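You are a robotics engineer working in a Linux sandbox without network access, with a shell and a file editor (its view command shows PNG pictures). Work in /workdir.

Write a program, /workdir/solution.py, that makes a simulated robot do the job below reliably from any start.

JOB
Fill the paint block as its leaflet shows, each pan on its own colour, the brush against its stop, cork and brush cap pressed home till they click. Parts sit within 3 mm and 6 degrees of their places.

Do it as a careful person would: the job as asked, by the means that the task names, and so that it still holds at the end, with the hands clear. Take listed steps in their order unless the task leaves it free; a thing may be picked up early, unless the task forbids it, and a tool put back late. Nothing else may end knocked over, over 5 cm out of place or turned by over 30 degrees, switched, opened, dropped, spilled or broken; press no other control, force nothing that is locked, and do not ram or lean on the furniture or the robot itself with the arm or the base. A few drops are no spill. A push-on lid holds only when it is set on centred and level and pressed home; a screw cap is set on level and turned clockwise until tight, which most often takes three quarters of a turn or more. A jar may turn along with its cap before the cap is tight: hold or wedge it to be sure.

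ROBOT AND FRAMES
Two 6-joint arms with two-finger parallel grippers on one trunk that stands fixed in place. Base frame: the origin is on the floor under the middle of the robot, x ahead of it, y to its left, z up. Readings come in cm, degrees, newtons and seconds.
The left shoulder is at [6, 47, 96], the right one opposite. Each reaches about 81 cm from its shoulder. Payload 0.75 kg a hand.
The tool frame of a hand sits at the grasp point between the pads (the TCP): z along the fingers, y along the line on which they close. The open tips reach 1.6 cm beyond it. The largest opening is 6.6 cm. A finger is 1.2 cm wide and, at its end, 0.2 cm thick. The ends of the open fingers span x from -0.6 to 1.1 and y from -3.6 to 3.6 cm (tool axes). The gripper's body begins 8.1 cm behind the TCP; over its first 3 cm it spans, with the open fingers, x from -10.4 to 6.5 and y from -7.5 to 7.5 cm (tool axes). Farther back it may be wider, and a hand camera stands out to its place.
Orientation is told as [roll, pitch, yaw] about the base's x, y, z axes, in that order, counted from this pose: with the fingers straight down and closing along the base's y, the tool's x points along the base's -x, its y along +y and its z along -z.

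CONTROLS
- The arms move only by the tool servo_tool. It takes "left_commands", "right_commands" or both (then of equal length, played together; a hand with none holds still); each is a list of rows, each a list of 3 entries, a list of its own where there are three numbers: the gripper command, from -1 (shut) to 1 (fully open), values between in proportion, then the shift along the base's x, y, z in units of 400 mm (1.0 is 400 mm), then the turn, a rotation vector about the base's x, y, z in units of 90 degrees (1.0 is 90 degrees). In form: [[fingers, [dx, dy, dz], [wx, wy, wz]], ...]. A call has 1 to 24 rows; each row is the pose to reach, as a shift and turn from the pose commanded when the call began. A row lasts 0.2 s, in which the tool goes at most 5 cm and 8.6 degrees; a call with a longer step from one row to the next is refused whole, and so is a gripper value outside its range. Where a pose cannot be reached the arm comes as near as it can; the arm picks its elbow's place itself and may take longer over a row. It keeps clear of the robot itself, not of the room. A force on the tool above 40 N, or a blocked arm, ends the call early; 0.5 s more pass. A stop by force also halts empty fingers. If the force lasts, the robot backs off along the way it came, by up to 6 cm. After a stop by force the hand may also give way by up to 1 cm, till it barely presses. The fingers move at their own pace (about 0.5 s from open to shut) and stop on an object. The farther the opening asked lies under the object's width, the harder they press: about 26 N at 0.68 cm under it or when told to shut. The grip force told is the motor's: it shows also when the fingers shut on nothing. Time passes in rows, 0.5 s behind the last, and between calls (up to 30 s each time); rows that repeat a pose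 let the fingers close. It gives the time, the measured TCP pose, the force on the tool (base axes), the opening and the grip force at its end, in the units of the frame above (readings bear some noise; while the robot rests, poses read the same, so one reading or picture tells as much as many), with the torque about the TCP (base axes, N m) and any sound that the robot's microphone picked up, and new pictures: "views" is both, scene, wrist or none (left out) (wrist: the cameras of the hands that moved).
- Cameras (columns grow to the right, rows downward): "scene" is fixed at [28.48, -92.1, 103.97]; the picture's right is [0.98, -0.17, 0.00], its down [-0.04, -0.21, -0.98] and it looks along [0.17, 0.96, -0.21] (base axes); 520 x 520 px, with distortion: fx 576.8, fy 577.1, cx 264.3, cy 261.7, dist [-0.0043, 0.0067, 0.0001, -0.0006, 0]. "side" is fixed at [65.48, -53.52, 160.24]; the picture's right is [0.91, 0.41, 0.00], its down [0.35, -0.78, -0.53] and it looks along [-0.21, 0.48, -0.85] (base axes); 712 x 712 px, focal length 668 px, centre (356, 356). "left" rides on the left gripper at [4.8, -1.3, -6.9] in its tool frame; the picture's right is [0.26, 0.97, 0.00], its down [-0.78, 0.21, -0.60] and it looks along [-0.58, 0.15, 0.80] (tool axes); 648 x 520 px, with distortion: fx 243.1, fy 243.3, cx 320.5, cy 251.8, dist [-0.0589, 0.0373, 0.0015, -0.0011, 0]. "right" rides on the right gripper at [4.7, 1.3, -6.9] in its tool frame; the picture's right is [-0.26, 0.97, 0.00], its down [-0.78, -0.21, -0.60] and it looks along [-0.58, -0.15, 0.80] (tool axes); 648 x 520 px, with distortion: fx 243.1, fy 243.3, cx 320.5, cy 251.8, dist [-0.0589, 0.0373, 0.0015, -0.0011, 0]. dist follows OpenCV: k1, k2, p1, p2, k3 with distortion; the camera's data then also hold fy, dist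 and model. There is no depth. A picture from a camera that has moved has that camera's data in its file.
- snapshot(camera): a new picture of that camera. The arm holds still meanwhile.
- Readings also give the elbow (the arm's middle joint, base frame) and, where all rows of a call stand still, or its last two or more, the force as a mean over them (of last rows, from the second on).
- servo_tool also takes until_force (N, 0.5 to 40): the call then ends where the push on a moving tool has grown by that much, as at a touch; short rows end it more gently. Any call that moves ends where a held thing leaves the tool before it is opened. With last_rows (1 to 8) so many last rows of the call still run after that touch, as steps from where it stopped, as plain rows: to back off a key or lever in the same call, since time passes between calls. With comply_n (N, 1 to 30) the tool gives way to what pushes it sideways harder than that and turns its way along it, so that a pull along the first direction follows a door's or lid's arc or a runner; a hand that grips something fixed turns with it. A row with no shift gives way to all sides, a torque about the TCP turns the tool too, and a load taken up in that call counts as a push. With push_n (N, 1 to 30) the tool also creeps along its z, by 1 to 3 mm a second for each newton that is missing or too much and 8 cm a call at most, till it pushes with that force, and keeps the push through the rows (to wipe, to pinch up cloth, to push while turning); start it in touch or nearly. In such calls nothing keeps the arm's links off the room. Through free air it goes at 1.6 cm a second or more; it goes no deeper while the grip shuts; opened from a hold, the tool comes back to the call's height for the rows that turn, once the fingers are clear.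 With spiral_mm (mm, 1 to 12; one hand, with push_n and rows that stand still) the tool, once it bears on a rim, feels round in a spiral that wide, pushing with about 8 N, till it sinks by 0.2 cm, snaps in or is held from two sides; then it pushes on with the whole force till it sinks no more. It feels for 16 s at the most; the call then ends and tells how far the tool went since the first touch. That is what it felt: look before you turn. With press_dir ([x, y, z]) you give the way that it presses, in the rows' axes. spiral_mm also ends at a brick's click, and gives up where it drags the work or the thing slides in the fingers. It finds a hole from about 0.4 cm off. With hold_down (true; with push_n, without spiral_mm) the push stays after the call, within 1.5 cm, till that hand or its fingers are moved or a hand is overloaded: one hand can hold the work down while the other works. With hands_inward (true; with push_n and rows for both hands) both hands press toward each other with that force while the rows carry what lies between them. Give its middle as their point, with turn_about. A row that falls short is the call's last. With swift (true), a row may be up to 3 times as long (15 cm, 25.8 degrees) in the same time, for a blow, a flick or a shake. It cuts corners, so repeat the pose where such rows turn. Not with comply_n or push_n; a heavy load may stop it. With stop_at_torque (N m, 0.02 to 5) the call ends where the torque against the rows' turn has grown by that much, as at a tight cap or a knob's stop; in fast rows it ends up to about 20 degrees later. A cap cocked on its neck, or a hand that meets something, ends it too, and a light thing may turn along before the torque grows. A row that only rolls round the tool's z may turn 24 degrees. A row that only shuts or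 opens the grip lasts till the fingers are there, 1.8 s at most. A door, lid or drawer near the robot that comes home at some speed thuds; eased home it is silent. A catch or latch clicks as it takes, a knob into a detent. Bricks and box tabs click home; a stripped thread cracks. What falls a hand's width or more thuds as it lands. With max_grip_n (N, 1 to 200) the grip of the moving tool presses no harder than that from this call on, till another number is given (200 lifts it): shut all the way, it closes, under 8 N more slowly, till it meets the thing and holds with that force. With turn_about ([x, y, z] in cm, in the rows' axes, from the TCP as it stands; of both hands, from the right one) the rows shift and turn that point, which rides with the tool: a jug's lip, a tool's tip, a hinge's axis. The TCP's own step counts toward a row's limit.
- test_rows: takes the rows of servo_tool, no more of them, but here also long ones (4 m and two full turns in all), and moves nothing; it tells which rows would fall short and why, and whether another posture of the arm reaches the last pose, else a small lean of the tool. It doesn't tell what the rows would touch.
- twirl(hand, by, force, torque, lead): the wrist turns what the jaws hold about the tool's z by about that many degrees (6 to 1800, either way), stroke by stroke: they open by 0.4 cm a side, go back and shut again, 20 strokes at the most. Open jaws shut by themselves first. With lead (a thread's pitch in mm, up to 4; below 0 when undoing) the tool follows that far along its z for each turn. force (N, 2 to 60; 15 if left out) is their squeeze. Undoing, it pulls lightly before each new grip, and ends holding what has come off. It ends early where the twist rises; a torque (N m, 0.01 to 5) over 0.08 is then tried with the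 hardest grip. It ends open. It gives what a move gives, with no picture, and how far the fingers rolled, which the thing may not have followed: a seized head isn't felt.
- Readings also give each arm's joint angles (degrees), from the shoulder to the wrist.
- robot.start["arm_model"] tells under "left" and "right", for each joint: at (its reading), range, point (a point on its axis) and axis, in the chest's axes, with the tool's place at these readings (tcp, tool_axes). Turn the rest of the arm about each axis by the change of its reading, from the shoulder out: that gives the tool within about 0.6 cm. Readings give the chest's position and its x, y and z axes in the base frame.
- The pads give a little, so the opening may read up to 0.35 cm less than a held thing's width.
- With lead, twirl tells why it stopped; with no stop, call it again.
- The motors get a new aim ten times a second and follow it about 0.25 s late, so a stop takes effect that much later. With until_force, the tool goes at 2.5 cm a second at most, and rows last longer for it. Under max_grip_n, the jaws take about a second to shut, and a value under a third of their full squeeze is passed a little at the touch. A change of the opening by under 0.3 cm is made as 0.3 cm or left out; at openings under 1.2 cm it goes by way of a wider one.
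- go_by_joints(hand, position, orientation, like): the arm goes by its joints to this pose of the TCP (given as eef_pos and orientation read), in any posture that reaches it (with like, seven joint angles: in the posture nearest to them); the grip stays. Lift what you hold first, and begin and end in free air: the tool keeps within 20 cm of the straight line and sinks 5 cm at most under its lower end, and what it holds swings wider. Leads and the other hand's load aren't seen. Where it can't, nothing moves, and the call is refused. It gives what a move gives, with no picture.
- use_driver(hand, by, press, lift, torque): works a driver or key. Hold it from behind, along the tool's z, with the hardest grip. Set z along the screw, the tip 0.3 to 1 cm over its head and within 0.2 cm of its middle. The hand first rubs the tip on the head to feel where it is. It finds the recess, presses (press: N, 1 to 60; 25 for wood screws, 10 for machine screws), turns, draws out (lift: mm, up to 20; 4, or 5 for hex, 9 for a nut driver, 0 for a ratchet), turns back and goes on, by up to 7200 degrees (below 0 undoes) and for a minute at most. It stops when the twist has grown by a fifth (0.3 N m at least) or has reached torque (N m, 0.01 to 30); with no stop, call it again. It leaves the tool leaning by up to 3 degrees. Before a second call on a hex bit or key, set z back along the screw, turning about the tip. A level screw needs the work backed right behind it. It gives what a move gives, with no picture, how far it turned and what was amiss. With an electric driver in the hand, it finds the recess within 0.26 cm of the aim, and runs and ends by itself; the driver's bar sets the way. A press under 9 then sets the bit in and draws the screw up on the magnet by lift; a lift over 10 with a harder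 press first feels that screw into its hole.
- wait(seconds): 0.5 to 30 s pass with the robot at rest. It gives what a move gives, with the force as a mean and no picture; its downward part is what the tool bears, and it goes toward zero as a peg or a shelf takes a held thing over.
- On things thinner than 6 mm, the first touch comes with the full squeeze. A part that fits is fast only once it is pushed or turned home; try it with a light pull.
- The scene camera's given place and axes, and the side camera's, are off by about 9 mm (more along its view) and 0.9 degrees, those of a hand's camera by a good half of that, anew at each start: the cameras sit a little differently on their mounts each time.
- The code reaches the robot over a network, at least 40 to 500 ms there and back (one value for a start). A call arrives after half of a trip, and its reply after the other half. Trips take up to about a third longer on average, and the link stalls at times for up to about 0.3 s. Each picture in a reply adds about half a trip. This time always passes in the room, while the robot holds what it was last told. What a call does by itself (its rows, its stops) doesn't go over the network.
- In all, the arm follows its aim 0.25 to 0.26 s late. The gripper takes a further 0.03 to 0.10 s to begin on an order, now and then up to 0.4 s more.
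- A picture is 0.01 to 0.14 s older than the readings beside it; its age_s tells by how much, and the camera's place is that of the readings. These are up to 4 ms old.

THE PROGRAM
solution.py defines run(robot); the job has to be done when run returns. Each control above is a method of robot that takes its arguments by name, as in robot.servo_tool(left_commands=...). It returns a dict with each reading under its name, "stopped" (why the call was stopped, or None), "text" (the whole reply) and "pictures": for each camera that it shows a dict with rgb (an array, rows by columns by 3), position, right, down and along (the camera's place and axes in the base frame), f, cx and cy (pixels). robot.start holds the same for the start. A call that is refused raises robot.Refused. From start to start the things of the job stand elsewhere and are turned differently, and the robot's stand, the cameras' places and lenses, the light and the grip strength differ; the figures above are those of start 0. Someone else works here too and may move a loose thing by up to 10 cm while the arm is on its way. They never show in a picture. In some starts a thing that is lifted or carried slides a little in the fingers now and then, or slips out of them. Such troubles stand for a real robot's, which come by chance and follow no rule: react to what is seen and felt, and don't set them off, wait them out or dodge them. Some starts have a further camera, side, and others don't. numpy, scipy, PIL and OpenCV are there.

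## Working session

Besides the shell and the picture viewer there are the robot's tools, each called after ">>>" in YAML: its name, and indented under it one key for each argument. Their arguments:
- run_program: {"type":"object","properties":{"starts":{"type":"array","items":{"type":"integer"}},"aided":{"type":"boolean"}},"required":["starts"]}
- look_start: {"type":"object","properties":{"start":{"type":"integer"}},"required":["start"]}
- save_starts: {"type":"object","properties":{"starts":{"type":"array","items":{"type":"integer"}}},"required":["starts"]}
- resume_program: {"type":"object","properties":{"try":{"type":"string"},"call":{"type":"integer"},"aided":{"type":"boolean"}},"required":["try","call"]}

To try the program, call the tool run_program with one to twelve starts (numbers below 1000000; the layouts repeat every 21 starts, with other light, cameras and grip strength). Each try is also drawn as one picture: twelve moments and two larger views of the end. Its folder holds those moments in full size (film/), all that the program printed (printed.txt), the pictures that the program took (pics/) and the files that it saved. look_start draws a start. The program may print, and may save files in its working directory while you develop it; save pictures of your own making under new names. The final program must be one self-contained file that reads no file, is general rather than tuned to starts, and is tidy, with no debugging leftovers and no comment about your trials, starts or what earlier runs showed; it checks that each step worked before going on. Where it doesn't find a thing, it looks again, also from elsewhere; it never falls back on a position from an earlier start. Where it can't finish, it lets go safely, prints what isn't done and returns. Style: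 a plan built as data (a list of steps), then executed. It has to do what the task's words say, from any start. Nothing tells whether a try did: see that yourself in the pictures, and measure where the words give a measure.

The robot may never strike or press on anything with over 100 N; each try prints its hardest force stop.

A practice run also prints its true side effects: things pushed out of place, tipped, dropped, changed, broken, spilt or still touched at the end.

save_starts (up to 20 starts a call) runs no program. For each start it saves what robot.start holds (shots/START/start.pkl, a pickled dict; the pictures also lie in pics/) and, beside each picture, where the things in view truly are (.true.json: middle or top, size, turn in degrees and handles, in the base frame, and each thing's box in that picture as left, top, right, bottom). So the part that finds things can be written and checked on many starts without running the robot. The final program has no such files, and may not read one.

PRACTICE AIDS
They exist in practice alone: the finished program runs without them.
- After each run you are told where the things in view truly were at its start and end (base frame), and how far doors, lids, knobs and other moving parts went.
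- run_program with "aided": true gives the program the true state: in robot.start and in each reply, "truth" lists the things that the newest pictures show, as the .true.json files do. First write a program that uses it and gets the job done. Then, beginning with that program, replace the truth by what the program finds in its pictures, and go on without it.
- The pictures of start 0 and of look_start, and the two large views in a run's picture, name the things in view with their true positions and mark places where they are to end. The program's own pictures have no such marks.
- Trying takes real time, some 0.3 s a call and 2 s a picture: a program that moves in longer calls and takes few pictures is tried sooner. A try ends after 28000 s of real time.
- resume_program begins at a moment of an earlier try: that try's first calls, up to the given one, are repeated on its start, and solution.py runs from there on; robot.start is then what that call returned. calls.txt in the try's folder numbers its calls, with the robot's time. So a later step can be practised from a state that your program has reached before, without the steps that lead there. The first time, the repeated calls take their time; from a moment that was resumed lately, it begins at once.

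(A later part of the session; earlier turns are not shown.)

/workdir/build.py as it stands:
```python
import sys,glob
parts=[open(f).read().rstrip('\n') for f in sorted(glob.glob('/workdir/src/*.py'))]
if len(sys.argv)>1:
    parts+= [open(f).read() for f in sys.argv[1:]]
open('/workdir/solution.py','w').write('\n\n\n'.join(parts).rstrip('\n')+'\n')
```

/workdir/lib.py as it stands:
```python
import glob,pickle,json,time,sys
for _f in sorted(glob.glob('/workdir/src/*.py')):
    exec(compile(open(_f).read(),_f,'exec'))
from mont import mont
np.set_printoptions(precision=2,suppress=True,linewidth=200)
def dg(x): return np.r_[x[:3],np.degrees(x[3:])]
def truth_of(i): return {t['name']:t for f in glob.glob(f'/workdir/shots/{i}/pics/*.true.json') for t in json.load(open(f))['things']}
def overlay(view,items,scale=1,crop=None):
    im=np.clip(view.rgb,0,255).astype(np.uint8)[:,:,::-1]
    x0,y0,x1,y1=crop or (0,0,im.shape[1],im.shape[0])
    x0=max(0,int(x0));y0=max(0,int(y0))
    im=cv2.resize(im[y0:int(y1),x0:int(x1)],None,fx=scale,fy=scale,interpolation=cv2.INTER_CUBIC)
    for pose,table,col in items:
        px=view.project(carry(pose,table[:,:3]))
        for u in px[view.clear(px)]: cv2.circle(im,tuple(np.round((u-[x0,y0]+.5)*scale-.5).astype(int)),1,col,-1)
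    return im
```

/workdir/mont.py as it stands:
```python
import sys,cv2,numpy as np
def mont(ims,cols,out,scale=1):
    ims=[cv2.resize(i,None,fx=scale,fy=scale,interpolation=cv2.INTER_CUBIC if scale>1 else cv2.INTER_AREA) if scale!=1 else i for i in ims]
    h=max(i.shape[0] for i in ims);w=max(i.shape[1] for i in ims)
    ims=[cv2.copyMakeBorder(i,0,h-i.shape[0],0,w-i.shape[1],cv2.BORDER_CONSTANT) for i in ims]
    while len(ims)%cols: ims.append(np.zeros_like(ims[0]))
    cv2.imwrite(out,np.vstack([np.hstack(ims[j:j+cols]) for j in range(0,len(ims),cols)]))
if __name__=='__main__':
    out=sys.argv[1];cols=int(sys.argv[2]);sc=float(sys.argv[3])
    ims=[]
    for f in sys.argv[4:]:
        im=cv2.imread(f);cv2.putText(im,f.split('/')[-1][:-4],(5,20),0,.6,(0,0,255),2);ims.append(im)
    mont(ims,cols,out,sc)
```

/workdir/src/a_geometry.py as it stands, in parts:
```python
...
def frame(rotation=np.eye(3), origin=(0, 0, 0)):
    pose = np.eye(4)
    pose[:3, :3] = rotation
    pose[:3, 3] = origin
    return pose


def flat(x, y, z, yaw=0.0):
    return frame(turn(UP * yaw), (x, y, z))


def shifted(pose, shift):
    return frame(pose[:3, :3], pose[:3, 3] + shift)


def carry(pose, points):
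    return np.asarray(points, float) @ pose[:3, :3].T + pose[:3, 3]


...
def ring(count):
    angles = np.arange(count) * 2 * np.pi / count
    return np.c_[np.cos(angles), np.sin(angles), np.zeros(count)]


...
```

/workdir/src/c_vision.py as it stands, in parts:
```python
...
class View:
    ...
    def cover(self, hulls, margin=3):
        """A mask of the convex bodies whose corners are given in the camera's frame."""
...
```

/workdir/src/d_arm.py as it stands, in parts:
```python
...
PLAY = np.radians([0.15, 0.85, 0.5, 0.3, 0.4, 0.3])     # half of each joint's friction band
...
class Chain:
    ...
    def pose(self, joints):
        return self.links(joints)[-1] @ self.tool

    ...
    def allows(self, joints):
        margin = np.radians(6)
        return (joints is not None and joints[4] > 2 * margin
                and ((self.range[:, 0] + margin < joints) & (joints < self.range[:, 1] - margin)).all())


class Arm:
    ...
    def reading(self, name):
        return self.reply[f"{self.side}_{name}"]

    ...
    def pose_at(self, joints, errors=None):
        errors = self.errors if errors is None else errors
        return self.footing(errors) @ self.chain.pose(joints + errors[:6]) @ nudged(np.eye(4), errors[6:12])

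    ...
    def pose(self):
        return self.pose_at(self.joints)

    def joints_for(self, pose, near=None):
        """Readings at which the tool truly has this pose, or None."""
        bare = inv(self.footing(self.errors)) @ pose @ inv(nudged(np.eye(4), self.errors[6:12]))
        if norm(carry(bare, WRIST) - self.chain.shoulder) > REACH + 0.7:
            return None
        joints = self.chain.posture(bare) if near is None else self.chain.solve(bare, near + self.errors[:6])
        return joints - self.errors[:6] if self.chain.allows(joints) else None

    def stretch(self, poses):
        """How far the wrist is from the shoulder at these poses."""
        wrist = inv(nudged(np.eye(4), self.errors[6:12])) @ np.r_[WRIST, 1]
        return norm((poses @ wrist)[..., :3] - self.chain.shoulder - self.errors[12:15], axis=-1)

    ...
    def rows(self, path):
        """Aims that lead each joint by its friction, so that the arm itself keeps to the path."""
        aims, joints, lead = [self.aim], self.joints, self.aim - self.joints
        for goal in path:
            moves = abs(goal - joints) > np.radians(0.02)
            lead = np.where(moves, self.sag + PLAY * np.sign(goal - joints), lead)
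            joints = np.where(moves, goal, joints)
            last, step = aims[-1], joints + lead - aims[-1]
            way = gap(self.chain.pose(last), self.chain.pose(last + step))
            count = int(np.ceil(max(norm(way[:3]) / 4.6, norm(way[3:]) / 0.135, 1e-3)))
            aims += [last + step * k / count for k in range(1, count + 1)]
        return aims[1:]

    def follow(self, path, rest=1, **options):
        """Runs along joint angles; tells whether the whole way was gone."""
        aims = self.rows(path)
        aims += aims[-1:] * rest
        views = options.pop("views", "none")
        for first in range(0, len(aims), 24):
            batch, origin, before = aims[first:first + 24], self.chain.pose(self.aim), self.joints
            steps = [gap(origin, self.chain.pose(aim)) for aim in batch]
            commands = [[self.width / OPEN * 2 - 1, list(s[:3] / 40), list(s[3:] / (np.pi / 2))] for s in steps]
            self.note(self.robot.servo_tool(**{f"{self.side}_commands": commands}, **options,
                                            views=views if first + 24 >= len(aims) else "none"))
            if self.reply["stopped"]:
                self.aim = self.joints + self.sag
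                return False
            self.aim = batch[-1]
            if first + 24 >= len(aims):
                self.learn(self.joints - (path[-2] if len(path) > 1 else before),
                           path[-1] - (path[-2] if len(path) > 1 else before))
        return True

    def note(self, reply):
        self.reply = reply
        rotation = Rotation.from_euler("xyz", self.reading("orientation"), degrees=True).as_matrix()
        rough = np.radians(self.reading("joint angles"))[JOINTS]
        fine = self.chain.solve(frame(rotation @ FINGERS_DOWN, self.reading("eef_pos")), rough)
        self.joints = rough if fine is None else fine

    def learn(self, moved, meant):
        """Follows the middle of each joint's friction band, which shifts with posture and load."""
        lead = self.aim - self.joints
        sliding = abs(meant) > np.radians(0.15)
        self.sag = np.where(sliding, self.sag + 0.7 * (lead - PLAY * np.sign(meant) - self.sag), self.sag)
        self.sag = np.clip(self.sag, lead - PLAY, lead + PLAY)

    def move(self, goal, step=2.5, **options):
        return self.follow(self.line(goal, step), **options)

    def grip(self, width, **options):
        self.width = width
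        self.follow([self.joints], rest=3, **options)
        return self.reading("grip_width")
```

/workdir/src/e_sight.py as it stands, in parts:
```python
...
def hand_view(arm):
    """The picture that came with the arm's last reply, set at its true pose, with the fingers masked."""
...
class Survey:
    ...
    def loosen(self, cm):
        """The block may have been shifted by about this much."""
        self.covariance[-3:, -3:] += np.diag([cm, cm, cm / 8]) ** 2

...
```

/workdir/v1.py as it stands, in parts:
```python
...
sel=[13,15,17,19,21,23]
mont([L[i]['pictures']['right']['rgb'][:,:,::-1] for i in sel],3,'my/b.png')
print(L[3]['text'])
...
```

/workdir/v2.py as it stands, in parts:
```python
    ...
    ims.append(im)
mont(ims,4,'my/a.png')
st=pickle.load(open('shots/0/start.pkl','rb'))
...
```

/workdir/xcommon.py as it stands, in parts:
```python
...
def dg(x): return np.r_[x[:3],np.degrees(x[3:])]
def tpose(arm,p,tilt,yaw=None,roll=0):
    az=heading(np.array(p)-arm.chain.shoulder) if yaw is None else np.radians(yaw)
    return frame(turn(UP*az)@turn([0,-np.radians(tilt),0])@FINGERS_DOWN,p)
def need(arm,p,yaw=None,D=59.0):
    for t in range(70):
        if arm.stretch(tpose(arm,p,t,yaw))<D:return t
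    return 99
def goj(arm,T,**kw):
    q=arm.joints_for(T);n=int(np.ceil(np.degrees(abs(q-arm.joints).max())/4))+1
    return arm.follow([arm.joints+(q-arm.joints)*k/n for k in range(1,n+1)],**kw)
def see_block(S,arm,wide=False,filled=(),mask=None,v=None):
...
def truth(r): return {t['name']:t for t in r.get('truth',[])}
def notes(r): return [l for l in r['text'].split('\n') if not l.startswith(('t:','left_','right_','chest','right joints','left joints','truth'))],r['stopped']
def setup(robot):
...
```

```bash
cd /workdir && python - <<'EOF'
p='/workdir/src/d_arm.py';s=open(p).read()
s=s.replace('''            if first + 24 >= len(aims):
                self.learn(self.joints - (path[-2] if len(path) > 1 else before),
                           path[-1] - (path[-2] if len(path) > 1 else before))
        return True''','''        self.learn(path[-1] - ([start] + list(path))[max(len(path) - 3, 0)])
        return True''')
s=s.replace('''batch, origin, before = aims[first:first + 24], self.chain.pose(self.aim), self.joints''','''batch, origin = aims[first:first + 24], self.chain.pose(self.aim)''')
s=s.replace('''        aims = self.rows(path)
''','''        start, aims = self.joints, self.rows(path)
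''')
s=s.replace('''    def learn(self, moved, meant):''','''    def learn(self, meant):''')
s=s.replace('''        sliding = abs(meant) > np.radians(0.15)
        self.sag = np.where(sliding, self.sag + 0.7 * (lead - PLAY * np.sign(meant) - self.sag), self.sag)
        self.sag = np.clip(self.sag, lead - PLAY, lead + PLAY)
''','''        trust = np.clip(abs(meant) / np.radians(1.5), 0.0, 0.5)
        self.sag = self.sag + trust * (lead - PLAY * np.sign(meant) - self.sag)
        self.sag += 0.7 * (np.clip(self.sag, lead - PLAY, lead + PLAY) - self.sag)
''')
s=s.replace('''            moves = abs(goal - joints) > np.radians(0.02)
''','''            moves = abs(goal - joints) > np.radians(0.05)
''')
open(p,'w').write(s)
EOF
cat >> xcommon.py <<'EOF'
TIP=np.array([.25,0,1.6])
def tipat(arm,p,t,yaw=None): return tpose(arm,p,t,yaw)@frame(origin=-TIP)
def tip(arm): return carry(arm.pose,TIP)
KEEP=[]
def keep(arm,tag):
    v=hand_view(arm);KEEP.append((tag,arm.side,arm.reply['pictures'],v.pose,arm.pose_at(v.joints),arm.mount,arm.reading('grip_width'),truth(arm.reply)));return v
def lift(arm,h,**kw): return arm.move(shifted(arm.pose,UP*h),1.5,**kw)
def over(arm,G,h,**kw):
    z=max(arm.pose[2,3],84)
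    if arm.pose[2,3]<83: lift(arm,z-arm.pose[2,3])
    goj(arm,shifted(G,UP*max(h+1,83.5-G[2,3])))
    arm.move(shifted(G,UP*h),1,**kw)
EOF
cat > x3.py <<'EOF'
def run(robot):
    T,(L,R),S=setup(robot)
    off=np.r_[S.place[:2]-T['paint block']['centre'][:2],0];print('off',off)
    filled=[]
    def pick(arm,name,h,t,w,yaw=None):
        p=np.array(T[name]['centre'])+off;p[2]=h
        t=max(t,need(arm,p,yaw));G=tipat(arm,p,t,yaw);arm.width=w
        over(arm,G,4.5 if 'pot' not in name else 5.5,views='wrist');keep(arm,name+' hover')
        arm.move(shifted(G,UP*1.),1);arm.move(G,.5,views='wrist');keep(arm,name+' around')
        print(name,'tilt',t,'at grasp',dg(gap(arm.pose,G)))
        print('  grip',arm.grip(0),arm.reading('finger_force'));held=inv(arm.pose)@frame(origin=[p[0],p[1],74]);held[:3,3]-=held[:3,:3][:,1]*0;
        print('  held',held[:3,3]);held[1,3]=0
        lift(arm,6,views='both');keep(arm,name+' held');print('  ',arm.reading('grip_width'),truth(arm.reply).get(name))
        return held,t
    def put(arm,name,well,held,t,mode,err=(0,0)):
        def goal():
            p=carry(S.block,[*WELLS[well][:2],0]);Rr=tpose(arm,p,t)[:3,:3]
            return frame(Rr,p-Rr@held[:3,3]+[*err,0])
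        over(arm,goal(),1.5,views='wrist');S.loosen(.3)
        v=keep(arm,name+' over')
        pts=carry(inv(arm.mount)@held,np.vstack([ring(16)*(WELLS[well][2]+.2)+UP*z for z in(0,4.3 if well=='pot' else 1.8)]))
        see_block(S,arm,filled=filled,mask=v.cover([pts]),v=v)
        G=goal();arm.move(shifted(G,UP*.6),.5);print('  pre',dg(gap(shifted(G,UP*.6),arm.pose)))
        def st(tag):print('  ',tag,(carry(inv(S.block),(arm.pose@held)[:3,3])-[*WELLS[well][:2],0]),arm.reading('contact_force'),notes(arm.reply)[0])
        ok=arm.move(shifted(G,-UP*1.),.3,until_force=4);st('down')
        if mode=='spiral':
            arm.note(robot.servo_tool(**{arm.side+'_commands':[[-1,[0,0,0],[0,0,0]]]*3},push_n=6,spiral_mm=5,press_dir=[0,0,-1]));arm.aim=arm.joints+arm.sag;st('spiral')
        arm.grip(2*WELLS[well][2]+.7);lift(arm,5,views='both');keep(arm,name+' placed')
        tr=truth(arm.reply);b=tr['paint block'];B=flat(*b['centre'][:2],75.6,np.radians(b['yaw']))
        print('  truth',carry(inv(B),tr[name]['centre'])-[*WELLS[well][:2],0],tr[name]['tilt'],tr[name]['foot_top_z'],b['centre'],b['yaw']);filled.append(well)
    for c,mode,err in(('green','',(0,0)),('pink','spiral',(.2,.1)),('brown','',(0,0)),('purple','spiral',(-.15,.25))):
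        p=carry(S.block,[*WELLS[c][:2],.5]);t=need(L,p)
        held,t=pick(L,c+' paint pan',74.75,t,4.6)
        put(L,c+' paint pan',c,held,t,mode,err)
    lift(L,5);goj(L,tpose(L,[36,32,92],10))
    for n,w,h in(('white mixing dish','dish',74.9),('teal water pot','pot',77.)):
        t=need(R,carry(S.block,[*WELLS[w][:2],.5]))
        held,t=pick(R,n,h,t,6.6);put(R,n,w,held,t,'spiral')
    for n,h,w in(('cork stopper',75.3,6.),('pocket brush',74.9,3),('brass brush cap',74.3,3)):
        yaw=None if 'cork' in n else (T[n]['yaw']+90+90)%180-90
        if yaw is not None and yaw<-45:yaw+=180
        held,t=pick(R,n,h,0,w,yaw)
        R.move(shifted(R.pose,-UP*7),.5,until_force=4);R.grip(w);lift(R,5,views='both');keep(R,n+' back');print(truth(R.reply).get(n))
    pickle.dump(KEEP,open('keep.pkl','wb'))
EOF
python build.py xcommon.py x3.py
```

```text
(no output)
```

>>> run_program:
  starts: [19]
  aided: true

```text
start 19: the program crashed; ended at 59 s after 20 calls; force stops 0; side effects: pan green is still touched; picture: runs/007_start19/film.png
truly, at the start (base frame, cm): paint block middle [51.0, -1.6, 75.3], turned -98.0 degrees; yellow paint pan middle [59.6, 24.1, 74.8], turned -2.0 degrees; orange paint pan middle [49.3, 20.4, 74.8], turned 118.0 degrees; red paint pan middle [42.1, 13.9, 74.8], turned 10.0 degrees; pink paint pan middle [57.9, 14.4, 74.8], turned -93.0 degrees; purple paint pan middle [43.2, 19.8, 74.8], turned 132.0 degrees; blue paint pan middle [54.9, 21.2, 74.8], turned -89.0 degrees; green paint pan middle [51.6, 14.2, 74.8], turned 7.0 degrees; brown paint pan middle [40.0, 27.0, 74.8], turned -21.0 degrees; black paint pan middle [58.8, 30.3, 74.8], turned -40.0 degrees; teal water pot middle [50.0, -39.1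, 76.1], turned -60.0 degrees; white mixing dish middle [55.7, -18.4, 74.9], turned 152.0 degrees; pocket brush middle [41.0, -22.5, 75.2], turned 10.0 degrees; cork stopper middle [61.2, -34.0, 75.1], turned 155.0 degrees; brass brush cap middle [53.0, -27.1, 74.6], turned -53.0 degrees; brush rest middle [40.8, -21.0, 74.6], turned -80.0 degrees
truly, at the end (base frame, cm): paint block middle [51.0, -1.6, 75.3], turned -98.0 degrees; yellow paint pan middle [59.6, 24.1, 74.8], turned -2.0 degrees; orange paint pan middle [49.3, 20.4, 74.8], turned 118.0 degrees; red paint pan middle [42.1, 13.9, 74.8], turned 10.0 degrees; pink paint pan middle [57.9, 14.4, 74.8], turned -93.0 degrees; purple paint pan middle [43.2, 19.8, 74.8], turned 132.0 degrees; blue paint pan middle [54.9, 21.2, 74.8], turned -89.0 degrees; green paint pan middle [49.0, 5.9, 76.8], turned 1.0 degrees; brown paint pan middle [40.0, 27.0, 74.8], turned -21.0 degrees; black paint pan middle [58.8, 30.3, 74.8], turned -40.0 degrees; teal water pot middle [50.0, -39.1, 76.1], turned -60.0 degrees; white mixing dish middle [55.7, -18.4, 74.9], turned 152.0 degrees; pocket brush middle [41.0, -22.5, 75.2], turned 10.0 degrees; cork stopper middle [61.2, -34.0, 75.1], turned 155.0 degrees; brass brush cap middle [53.0, -27.1, 74.6], turned -53.0 degrees; brush rest middle [40.8, -21.0, 74.6], turned -80.0 degrees
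mount 0.97 [-0.09 -0.21 -0.12  0.07  0.25 -0.26]
left block 0.99 413 chi 2.8 [52.09 -0.73] -97.44
left block 0.96 339 chi 1.3 [52.22 -1.04] -97.51
left block 1.0 339 chi 2.6 [51.99 -1.  ] -97.47
left block 0.99 361 chi 9.9 [51.32 -1.38] -97.88
[ 0.97 -0.19  0.43 -4.13 -1.26 -0.06] [ 0.04 -0.38  0.22 -0.05 -0.32 -0.05] [-0.   -0.    0.1   0.23 -0.19 -0.02]
mount 0.95 [ 0.06 -0.31 -0.05 -0.37  0.06  0.23]
right block 0.98 395 chi 1.3 [51.03 -1.68] -98.25
right block 0.98 350 chi 1.8 [50.81 -1.89] -98.54
right block 0.98 367 chi 5.5 [50.81 -1.99] -98.52
right block 1.0 346 chi 7.8 [50.72 -1.92] -98.62
[-0.13  0.23  0.03 -0.64  1.82  0.62] [-0.01  0.15  0.02 -0.24 -0.42  0.26] [ 0.05 -0.02  0.16 -0.01  0.06 -0.  ]
off [-0.28 -0.32  0.  ]
green paint pan tilt 2 at grasp [ 0.02 -0.02  0.15 -0.01  0.1   0.13]
  grip 2.65 29.3
  held [0.21 0.   2.07]
   2.65 {'name': 'green paint pan', 'centre': [51.4, 14.1, 80.6], 'size': [2.8, 2.8, 1.6], 'yaw': 9.0, 'tilt': 1, 'foot_top_z': [79.8, 81.4]}
left block 0.98 142 chi 3.9 [50.76 -1.91] -98.6
  pre [ 0.07  0.02 -0.16 -0.21  0.1  -0.11]
Traceback (most recent call last):
  File "solution.py", line 660, in run
    put(L,c+' paint pan',c,held,t,mode,err)
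    ~~~^^^^^^^^^^^^^^^^^^^^^^^^^^^^^^^^^^^^
  File "solution.py", line 651, in put
    ok=arm.move(shifted(G,-UP*1.),.3,until_force=4);st('down')
  File "solution.py", line 482, in move
    return self.follow(self.line(goal, step), **options)
                       ~~~~~~~~~^^^^^^^^^^^^
  File "solution.py", line 433, in line
    raise Trouble(f"the {self.side} arm can't reach there")
<run_path>.Trouble: the left arm can't reach there
```

```bash
cd /workdir && cat runs/007_start19/printed.txt | cut -c1-420
```

```text
mount 0.97 [-0.09 -0.21 -0.12  0.07  0.25 -0.26]
left block 0.99 413 chi 2.8 [52.09 -0.73] -97.44
left block 0.96 339 chi 1.3 [52.22 -1.04] -97.51
left block 1.0 339 chi 2.6 [51.99 -1.  ] -97.47
left block 0.99 361 chi 9.9 [51.32 -1.38] -97.88
[ 0.97 -0.19  0.43 -4.13 -1.26 -0.06] [ 0.04 -0.38  0.22 -0.05 -0.32 -0.05] [-0.   -0.    0.1   0.23 -0.19 -0.02]
mount 0.95 [ 0.06 -0.31 -0.05 -0.37  0.06  0.23]
right block 0.98 395 chi 1.3 [51.03 -1.68] -98.25
right block 0.98 350 chi 1.8 [50.81 -1.89] -98.54
right block 0.98 367 chi 5.5 [50.81 -1.99] -98.52
right block 1.0 346 chi 7.8 [50.72 -1.92] -98.62
[-0.13  0.23  0.03 -0.64  1.82  0.62] [-0.01  0.15  0.02 -0.24 -0.42  0.26] [ 0.05 -0.02  0.16 -0.01  0.06 -0.  ]
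off [-0.28 -0.32  0.  ]
green paint pan tilt 2 at grasp [ 0.02 -0.02  0.15 -0.01  0.1   0.13]
  grip 2.65 29.3
  held [0.21 0.   2.07]
   2.65 {'name': 'green paint pan', 'centre': [51.4, 14.1, 80.6], 'size': [2.8, 2.8, 1.6], 'yaw': 9.0, 'tilt': 1, 'foot_top_z': [79.8, 81.4]}
left block 0.98 142 chi 3.9 [50.76 -1.91] -98.6
  pre [ 0.07  0.02 -0.16 -0.21  0.1  -0.11]
Traceback (most recent call last):
  File "solution.py", line 660, in run
    put(L,c+' paint pan',c,held,t,mode,err)
    ~~~^^^^^^^^^^^^^^^^^^^^^^^^^^^^^^^^^^^^
  File "solution.py", line 651, in put
    ok=arm.move(shifted(G,-UP*1.),.3,until_force=4);st('down')
  File "solution.py", line 482, in move
    return self.follow(self.line(goal, step), **options)
                       ~~~~~~~~~^^^^^^^^^^^^
  File "solution.py", line 433, in line
    raise Trouble(f"the {self.side} arm can't reach there")
<run_path>.Trouble: the left arm can't reach there
```

```bash
cd /workdir && python - <<'EOF'
p='/workdir/src/d_arm.py';s=open(p).read()
s=s.replace('''        margin = np.radians(6)
        return (joints is not None and joints[4] > 2 * margin
''','''        margin = np.radians([5, 0.5, 5, 5, 5, 5])
        return (joints is not None and joints[4] > 0.2
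''')
open(p,'w').write(s)
p='/workdir/xcommon.py';s=open(p).read()
s=s.replace('''        if arm.stretch(tpose(arm,p,t,yaw))<D:return t''','''        U=tpose(arm,p,t,yaw)
        if arm.stretch(U)<D:
            q=arm.joints_for(U)
            if q is not None and q[1]<np.radians(66.5):return t''')
open(p,'w').write(s)
EOF
python build.py xcommon.py x3.py
```

```text
(no output)
```

>>> run_program:
  starts: [19]
  aided: true

```text
start 19: the program ran to its end; ended at 327 s after 125 calls; force stops 0; side effects: none; picture: runs/008_start19/film.png
truly, at the start (base frame, cm): paint block middle [51.0, -1.6, 75.3], turned -98.0 degrees; yellow paint pan middle [59.6, 24.1, 74.8], turned -2.0 degrees; orange paint pan middle [49.3, 20.4, 74.8], turned 118.0 degrees; red paint pan middle [42.1, 13.9, 74.8], turned 10.0 degrees; pink paint pan middle [57.9, 14.4, 74.8], turned -93.0 degrees; purple paint pan middle [43.2, 19.8, 74.8], turned 132.0 degrees; blue paint pan middle [54.9, 21.2, 74.8], turned -89.0 degrees; green paint pan middle [51.6, 14.2, 74.8], turned 7.0 degrees; brown paint pan middle [40.0, 27.0, 74.8], turned -21.0 degrees; black paint pan middle [58.8, 30.3, 74.8], turned -40.0 degrees; teal water pot middle [50.0, -39.1, 76.1], turned -60.0 degrees; white mixing dish middle [55.7, -18.4, 74.9], turned 152.0 degrees; pocket brush middle [41.0, -22.5, 75.2], turned 10.0 degrees; cork stopper middle [61.2, -34.0, 75.1], turned 155.0 degrees; brass brush cap middle [53.0, -27.1, 74.6], turned -53.0 degrees; brush rest middle [40.8, -21.0, 74.6], turned -80.0 degrees
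truly, at the end (base frame, cm): paint block middle [50.4, -2.3, 75.3], turned -99.0 degrees; yellow paint pan middle [59.6, 24.1, 74.8], turned -2.0 degrees; orange paint pan middle [49.3, 20.4, 74.8], turned 118.0 degrees; red paint pan middle [42.1, 13.9, 74.8], turned 10.0 degrees; pink paint pan middle [52.7, 4.7, 75.7], turned -94.0 degrees; purple paint pan middle [52.0, 0.3, 75.7], turned 130.0 degrees; blue paint pan middle [54.9, 21.2, 74.8], turned -89.0 degrees; green paint pan middle [48.4, 5.3, 75.7], turned 0.0 degrees; brown paint pan middle [47.7, 0.9, 75.7], turned -37.0 degrees; black paint pan middle [58.8, 30.3, 74.8], turned -40.0 degrees; teal water pot middle [54.4, -9.5, 77.3], turned -39.0 degrees; white mixing dish middle [47.8, -8.5, 75.8], turned 173.0 degrees; pocket brush middle [41.7, -22.3, 75.2], turned 10.0 degrees; cork stopper middle [61.0, -34.0, 75.1], turned 155.0 degrees; brass brush cap middle [44.0, -34.0, 74.7], turned 37.0 degrees; brush rest middle [41.4, -20.8, 74.6], turned -81.0 degrees
: [55.8, -18.5, 80.7], 'size': [4.8, 4.8, 1.8], 'yaw': 153.0, 'tilt': 0, 'foot_top_z': [79.8, 81.6]}
right block 1.0 190 chi 3.5 [50.56 -1.99] -98.22
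  pre [ 0.05 -0.11 -0.14 -0.14  0.13 -0.05]
   down [ 0.08  0.02 -0.68] [-1.7, -1.6, 4.0] ["stopped in row 6 (right hand): the force on the tool changed by as much as was asked; the commanded pose now lies on the row's line, as far along as the tool got"]
   spiral [-0.08  0.05 -0.74] [3.0, 7.4, 7.1] ['the right tool went since the first touch: [0.02, 0.13, -0.03]']
  truth [-0.05 -0.01  0.2 ] 0 [74.9, 76.7] [50.8, -1.8, 75.3] -97.0
teal water pot tilt 8 at grasp [ 0.02 -0.08  0.09 -0.   -0.3   0.26]
  grip 3.86 28.9
  held [ 0.67 -0.07  4.44]
   3.86 {'name': 'teal water pot', 'centre': [50.1, -39.1, 82.1], 'size': [4.0, 4.0, 4.2], 'yaw': -60.0, 'tilt': 0, 'foot_top_z': [80.0, 84.2]}
right block 0.95 81 chi 3.0 [50.6 -2. ] -97.78
  pre [-0.11 -0.07  0.01 -0.43  0.13  0.32]
   down [ 0.27 -0.19 -0.12] [6.9, 5.8, 3.9] ["stopped in row 3 (right hand): the force on the tool changed by as much as was asked; the commanded pose now lies on the row's line, as far along as the tool got"]
   spiral [ 0.46 -0.27 -0.6 ] [-3.9, -3.5, 4.9] ['the right tool went since the first touch: [-0.13, -0.22, -0.46]']
  truth [-0.11  0.08  1.7 ] 11 [74.8, 79.8] [50.4, -2.3, 75.3] -99.0
cork stopper tilt 0 at grasp [ 0.17 -0.05  0.35 -0.06 -0.13 -0.1 ]
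  grip 3.84 29.1
  held [ 0.1  -0.13  2.54]
   3.84 {'name': 'cork stopper', 'centre': [61.0, -34.0, 81.2], 'size': [4.0, 4.0, 2.2], 'yaw': 155.0, 'tilt': 0, 'foot_top_z': [80.1, 82.3]}
{'name': 'cork stopper', 'centre': [61.0, -34.0, 75.1], 'size': [4.0, 4.0, 2.2], 'yaw': 155.0, 'tilt': 0, 'foot_top_z': [74.0, 76.2]}
pocket brush tilt 0 at grasp [-0.16 -0.11 -0.07  0.05  0.21  0.46]
  grip 1.16 29.0
  held [0.39 0.39 2.54]
   1.16 {'name': 'pocket brush', 'centre': [41.5, -22.2, 81.5], 'size': [1.3, 1.3, 12.6], 'yaw': 12.0, 'tilt': 91, 'foot_top_z': [80.6, 82.4]}
{'name': 'pocket brush', 'centre': [41.7, -22.3, 75.2], 'size': [1.3, 1.3, 12.6], 'yaw': 10.0, 'tilt': 90, 'foot_top_z': [74.5, 76.0]}
brass brush cap tilt 0 at grasp [-0.75 -0.52 -0.87 -0.66  1.73 -0.04]
  grip 0.0 22.6
  held [ 1.41 -0.95  2.66]
   0.0 {'name': 'brass brush cap', 'centre': [52.3, -27.7, 74.7], 'size': [1.3, 1.3, 4.2], 'yaw': -143.0, 'tilt': 90, 'foot_top_z': [73.9, 75.4]}
{'name': 'brass brush cap', 'centre': [44.0, -34.0, 74.7], 'size': [1.3, 1.3, 4.2], 'yaw': 37.0, 'tilt': 90, 'foot_top_z': [73.8, 75.6]}
```

```bash
cd /workdir && tail -n +14 runs/008_start19/printed.txt | cut -c1-420
```

```text
green paint pan tilt 2 at grasp [-0.04  0.11 -0.02  0.23  0.08 -0.08]
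  grip 2.66 29.5
  held [0.52 0.08 2.39]
   2.66 {'name': 'green paint pan', 'centre': [51.5, 14.0, 80.7], 'size': [2.8, 2.8, 1.6], 'yaw': 9.0, 'tilt': 0, 'foot_top_z': [79.9, 81.6]}
left block 0.97 153 chi 2.8 [50.84 -1.89] -98.54
  pre [-0.08  0.07 -0.34  0.16  0.63  0.48]
   down [-0.08 -0.08  0.21] [3.6, -2.7, 3.8] ["stopped in row 3 (left hand): the force on the tool changed by as much as was asked; the commanded pose now lies on the row's line, as far along as the tool got"]
  truth [ 0.08 -0.02  0.4 ] 12 [74.8, 77.2] [51.0, -1.6, 75.3] -98.0
pink paint pan tilt 13 at grasp [-0.08  0.16 -0.03  0.02  0.36  0.23]
  grip 2.65 29.5
  held [0.6  0.07 2.32]
   2.65 {'name': 'pink paint pan', 'centre': [57.7, 14.4, 80.6], 'size': [2.8, 2.8, 1.6], 'yaw': -93.0, 'tilt': 1, 'foot_top_z': [79.8, 81.5]}
left block 0.89 142 chi 2.2 [50.83 -1.87] -98.5
  pre [ 0.05 -0.03 -0.17 -0.27 -0.08 -0.07]
   down [-0.09  0.36 -0.04] [0.2, 0.6, 1.2] ["stopped in row 5 (left hand): the force on the tool changed by as much as was asked; the commanded pose now lies on the row's line, as far along as the tool got"]
   spiral [-0.32  0.04 -0.08] [11.0, -5.9, 7.3] ['the left tool went since the first touch: [-0.44, 0.26, -0.03]']
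  truth [ 0.07 -0.08  0.1 ] 0 [74.9, 76.5] [51.0, -1.6, 75.3] -98.0
brown paint pan tilt 10 at grasp [ 0.08  0.06  0.21 -0.23 -0.29 -0.05]
  grip 2.65 29.4
  held [0.29 0.12 2.08]
   2.65 {'name': 'brown paint pan', 'centre': [39.7, 27.0, 81.1], 'size': [2.8, 2.8, 1.6], 'yaw': -21.0, 'tilt': 0, 'foot_top_z': [80.3, 81.9]}
left block 0.98 154 chi 1.0 [50.77 -1.84] -98.39
  pre [ 0.17 -0.09  0.11 -0.12 -0.35  0.05]
   down [0.03 0.08 0.74] [-5.5, 5.7, -0.3] ["stopped in row 2 (left hand): the force on the tool changed by as much as was asked; the commanded pose now lies on the row's line, as far along as the tool got"]
  truth [ 0.02 -0.02  0.4 ] 17 [74.8, 77.3] [51.0, -1.6, 75.3] -98.0
purple paint pan tilt 20 at grasp [-0.01 -0.02  0.26 -0.33 -0.24  0.01]
  grip 2.65 29.2
  held [0.34 0.06 2.03]
   2.65 {'name': 'purple paint pan', 'centre': [42.9, 20.0, 81.0], 'size': [2.8, 2.8, 1.6], 'yaw': 134.0, 'tilt': 1, 'foot_top_z': [80.2, 81.8]}
left block 1.0 145 chi 1.8 [50.77 -1.81] -98.36
  pre [ 0.22 -0.08 -0.14 -0.04 -0.08  0.38]
   down [-0.19 -0.17 -0.15] [-0.8, 0.7, 0.0] ["stopped in row 3 (left hand): the force on the tool changed by as much as was asked; the commanded pose now lies on the row's line, as far along as the tool got"]
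   spiral [ 0.22 -0.2  -0.27] [6.5, -3.1, 6.5] ['the left tool went since the first touch: [-0.15, -0.36, 0.0]']
  truth [-0.1   0.01  0.1 ] 0 [74.9, 76.5] [50.8, -1.8, 75.3] -98.0
white mixing dish tilt 0 at grasp [-0.07  0.   -0.05 -0.01  0.26 -0.06]
  grip 4.65 29.2
  held [0.42 0.05 2.56]
   4.65 {'name': 'white mixing dish', 'centre': [55.8, -18.5, 80.7], 'size': [4.8, 4.8, 1.8], 'yaw': 153.0, 'tilt': 0, 'foot_top_z': [79.8, 81.6]}
right block 1.0 190 chi 3.5 [50.56 -1.99] -98.22
  pre [ 0.05 -0.11 -0.14 -0.14  0.13 -0.05]
   down [ 0.08  0.02 -0.68] [-1.7, -1.6, 4.0] ["stopped in row 6 (right hand): the force on the tool changed by as much as was asked; the commanded pose now lies on the row's line, as far along as the tool got"]
   spiral [-0.08  0.05 -0.74] [3.0, 7.4, 7.1] ['the right tool went since the first touch: [0.02, 0.13, -0.03]']
  truth [-0.05 -0.01  0.2 ] 0 [74.9, 76.7] [50.8, -1.8, 75.3] -97.0
teal water pot tilt 8 at grasp [ 0.02 -0.08  0.09 -0.   -0.3   0.26]
  grip 3.86 28.9
  held [ 0.67 -0.07  4.44]
   3.86 {'name': 'teal water pot', 'centre': [50.1, -39.1, 82.1], 'size': [4.0, 4.0, 4.2], 'yaw': -60.0, 'tilt': 0, 'foot_top_z': [80.0, 84.2]}
right block 0.95 81 chi 3.0 [50.6 -2. ] -97.78
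  pre [-0.11 -0.07  0.01 -0.43  0.13  0.32]
   down [ 0.27 -0.19 -0.12] [6.9, 5.8, 3.9] ["stopped in row 3 (right hand): the force on the tool changed by as much as was asked; the commanded pose now lies on the row's line, as far along as the tool got"]
   spiral [ 0.46 -0.27 -0.6 ] [-3.9, -3.5, 4.9] ['the right tool went since the first touch: [-0.13, -0.22, -0.46]']
  truth [-0.11  0.08  1.7 ] 11 [74.8, 79.8] [50.4, -2.3, 75.3] -99.0
cork stopper tilt 0 at grasp [ 0.17 -0.05  0.35 -0.06 -0.13 -0.1 ]
  grip 3.84 29.1
  held [ 0.1  -0.13  2.54]
   3.84 {'name': 'cork stopper', 'centre': [61.0, -34.0, 81.2], 'size': [4.0, 4.0, 2.2], 'yaw': 155.0, 'tilt': 0, 'foot_top_z': [80.1, 82.3]}
{'name': 'cork stopper', 'centre': [61.0, -34.0, 75.1], 'size': [4.0, 4.0, 2.2], 'yaw': 155.0, 'tilt': 0, 'foot_top_z': [74.0, 76.2]}
pocket brush tilt 0 at grasp [-0.16 -0.11 -0.07  0.05  0.21  0.46]
  grip 1.16 29.0
  held [0.39 0.39 2.54]
   1.16 {'name': 'pocket brush', 'centre': [41.5, -22.2, 81.5], 'size': [1.3, 1.3, 12.6], 'yaw': 12.0, 'tilt': 91, 'foot_top_z': [80.6, 82.4]}
{'name': 'pocket brush', 'centre': [41.7, -22.3, 75.2], 'size': [1.3, 1.3, 12.6], 'yaw': 10.0, 'tilt': 90, 'foot_top_z': [74.5, 76.0]}
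brass brush cap tilt 0 at grasp [-0.75 -0.52 -0.87 -0.66  1.73 -0.04]
  grip 0.0 22.6
  held [ 1.41 -0.95  2.66]
   0.0 {'name': 'brass brush cap', 'centre': [52.3, -27.7, 74.7], 'size': [1.3, 1.3, 4.2], 'yaw': -143.0, 'tilt': 90, 'foot_top_z': [73.9, 75.4]}
{'name': 'brass brush cap', 'centre': [44.0, -34.0, 74.7], 'size': [1.3, 1.3, 4.2], 'yaw': 37.0, 'tilt': 90, 'foot_top_z': [73.8, 75.6]}
```

```bash
cd /workdir && cat > v5.py <<'EOF'
from lib import *
K=pickle.load(open('runs/008_start19/keep.pkl','rb'))
def crop(k,box=(200,120,460,360),s=2):
    im=k[2][k[1]]['rgb'][box[1]:box[3],box[0]:box[2],::-1].copy();im=cv2.resize(im,None,fx=s,fy=s,interpolation=cv2.INTER_CUBIC);cv2.putText(im,k[0],(4,16),0,.55,(0,0,255),1);return im
mont([crop(k,s=1.5) for k in K[:20]],5,'my/a.png')
mont([crop(k,s=1.5) for k in K[20:]],5,'my/b.png')
EOF
python v5.py
```

```text
(no output)
```

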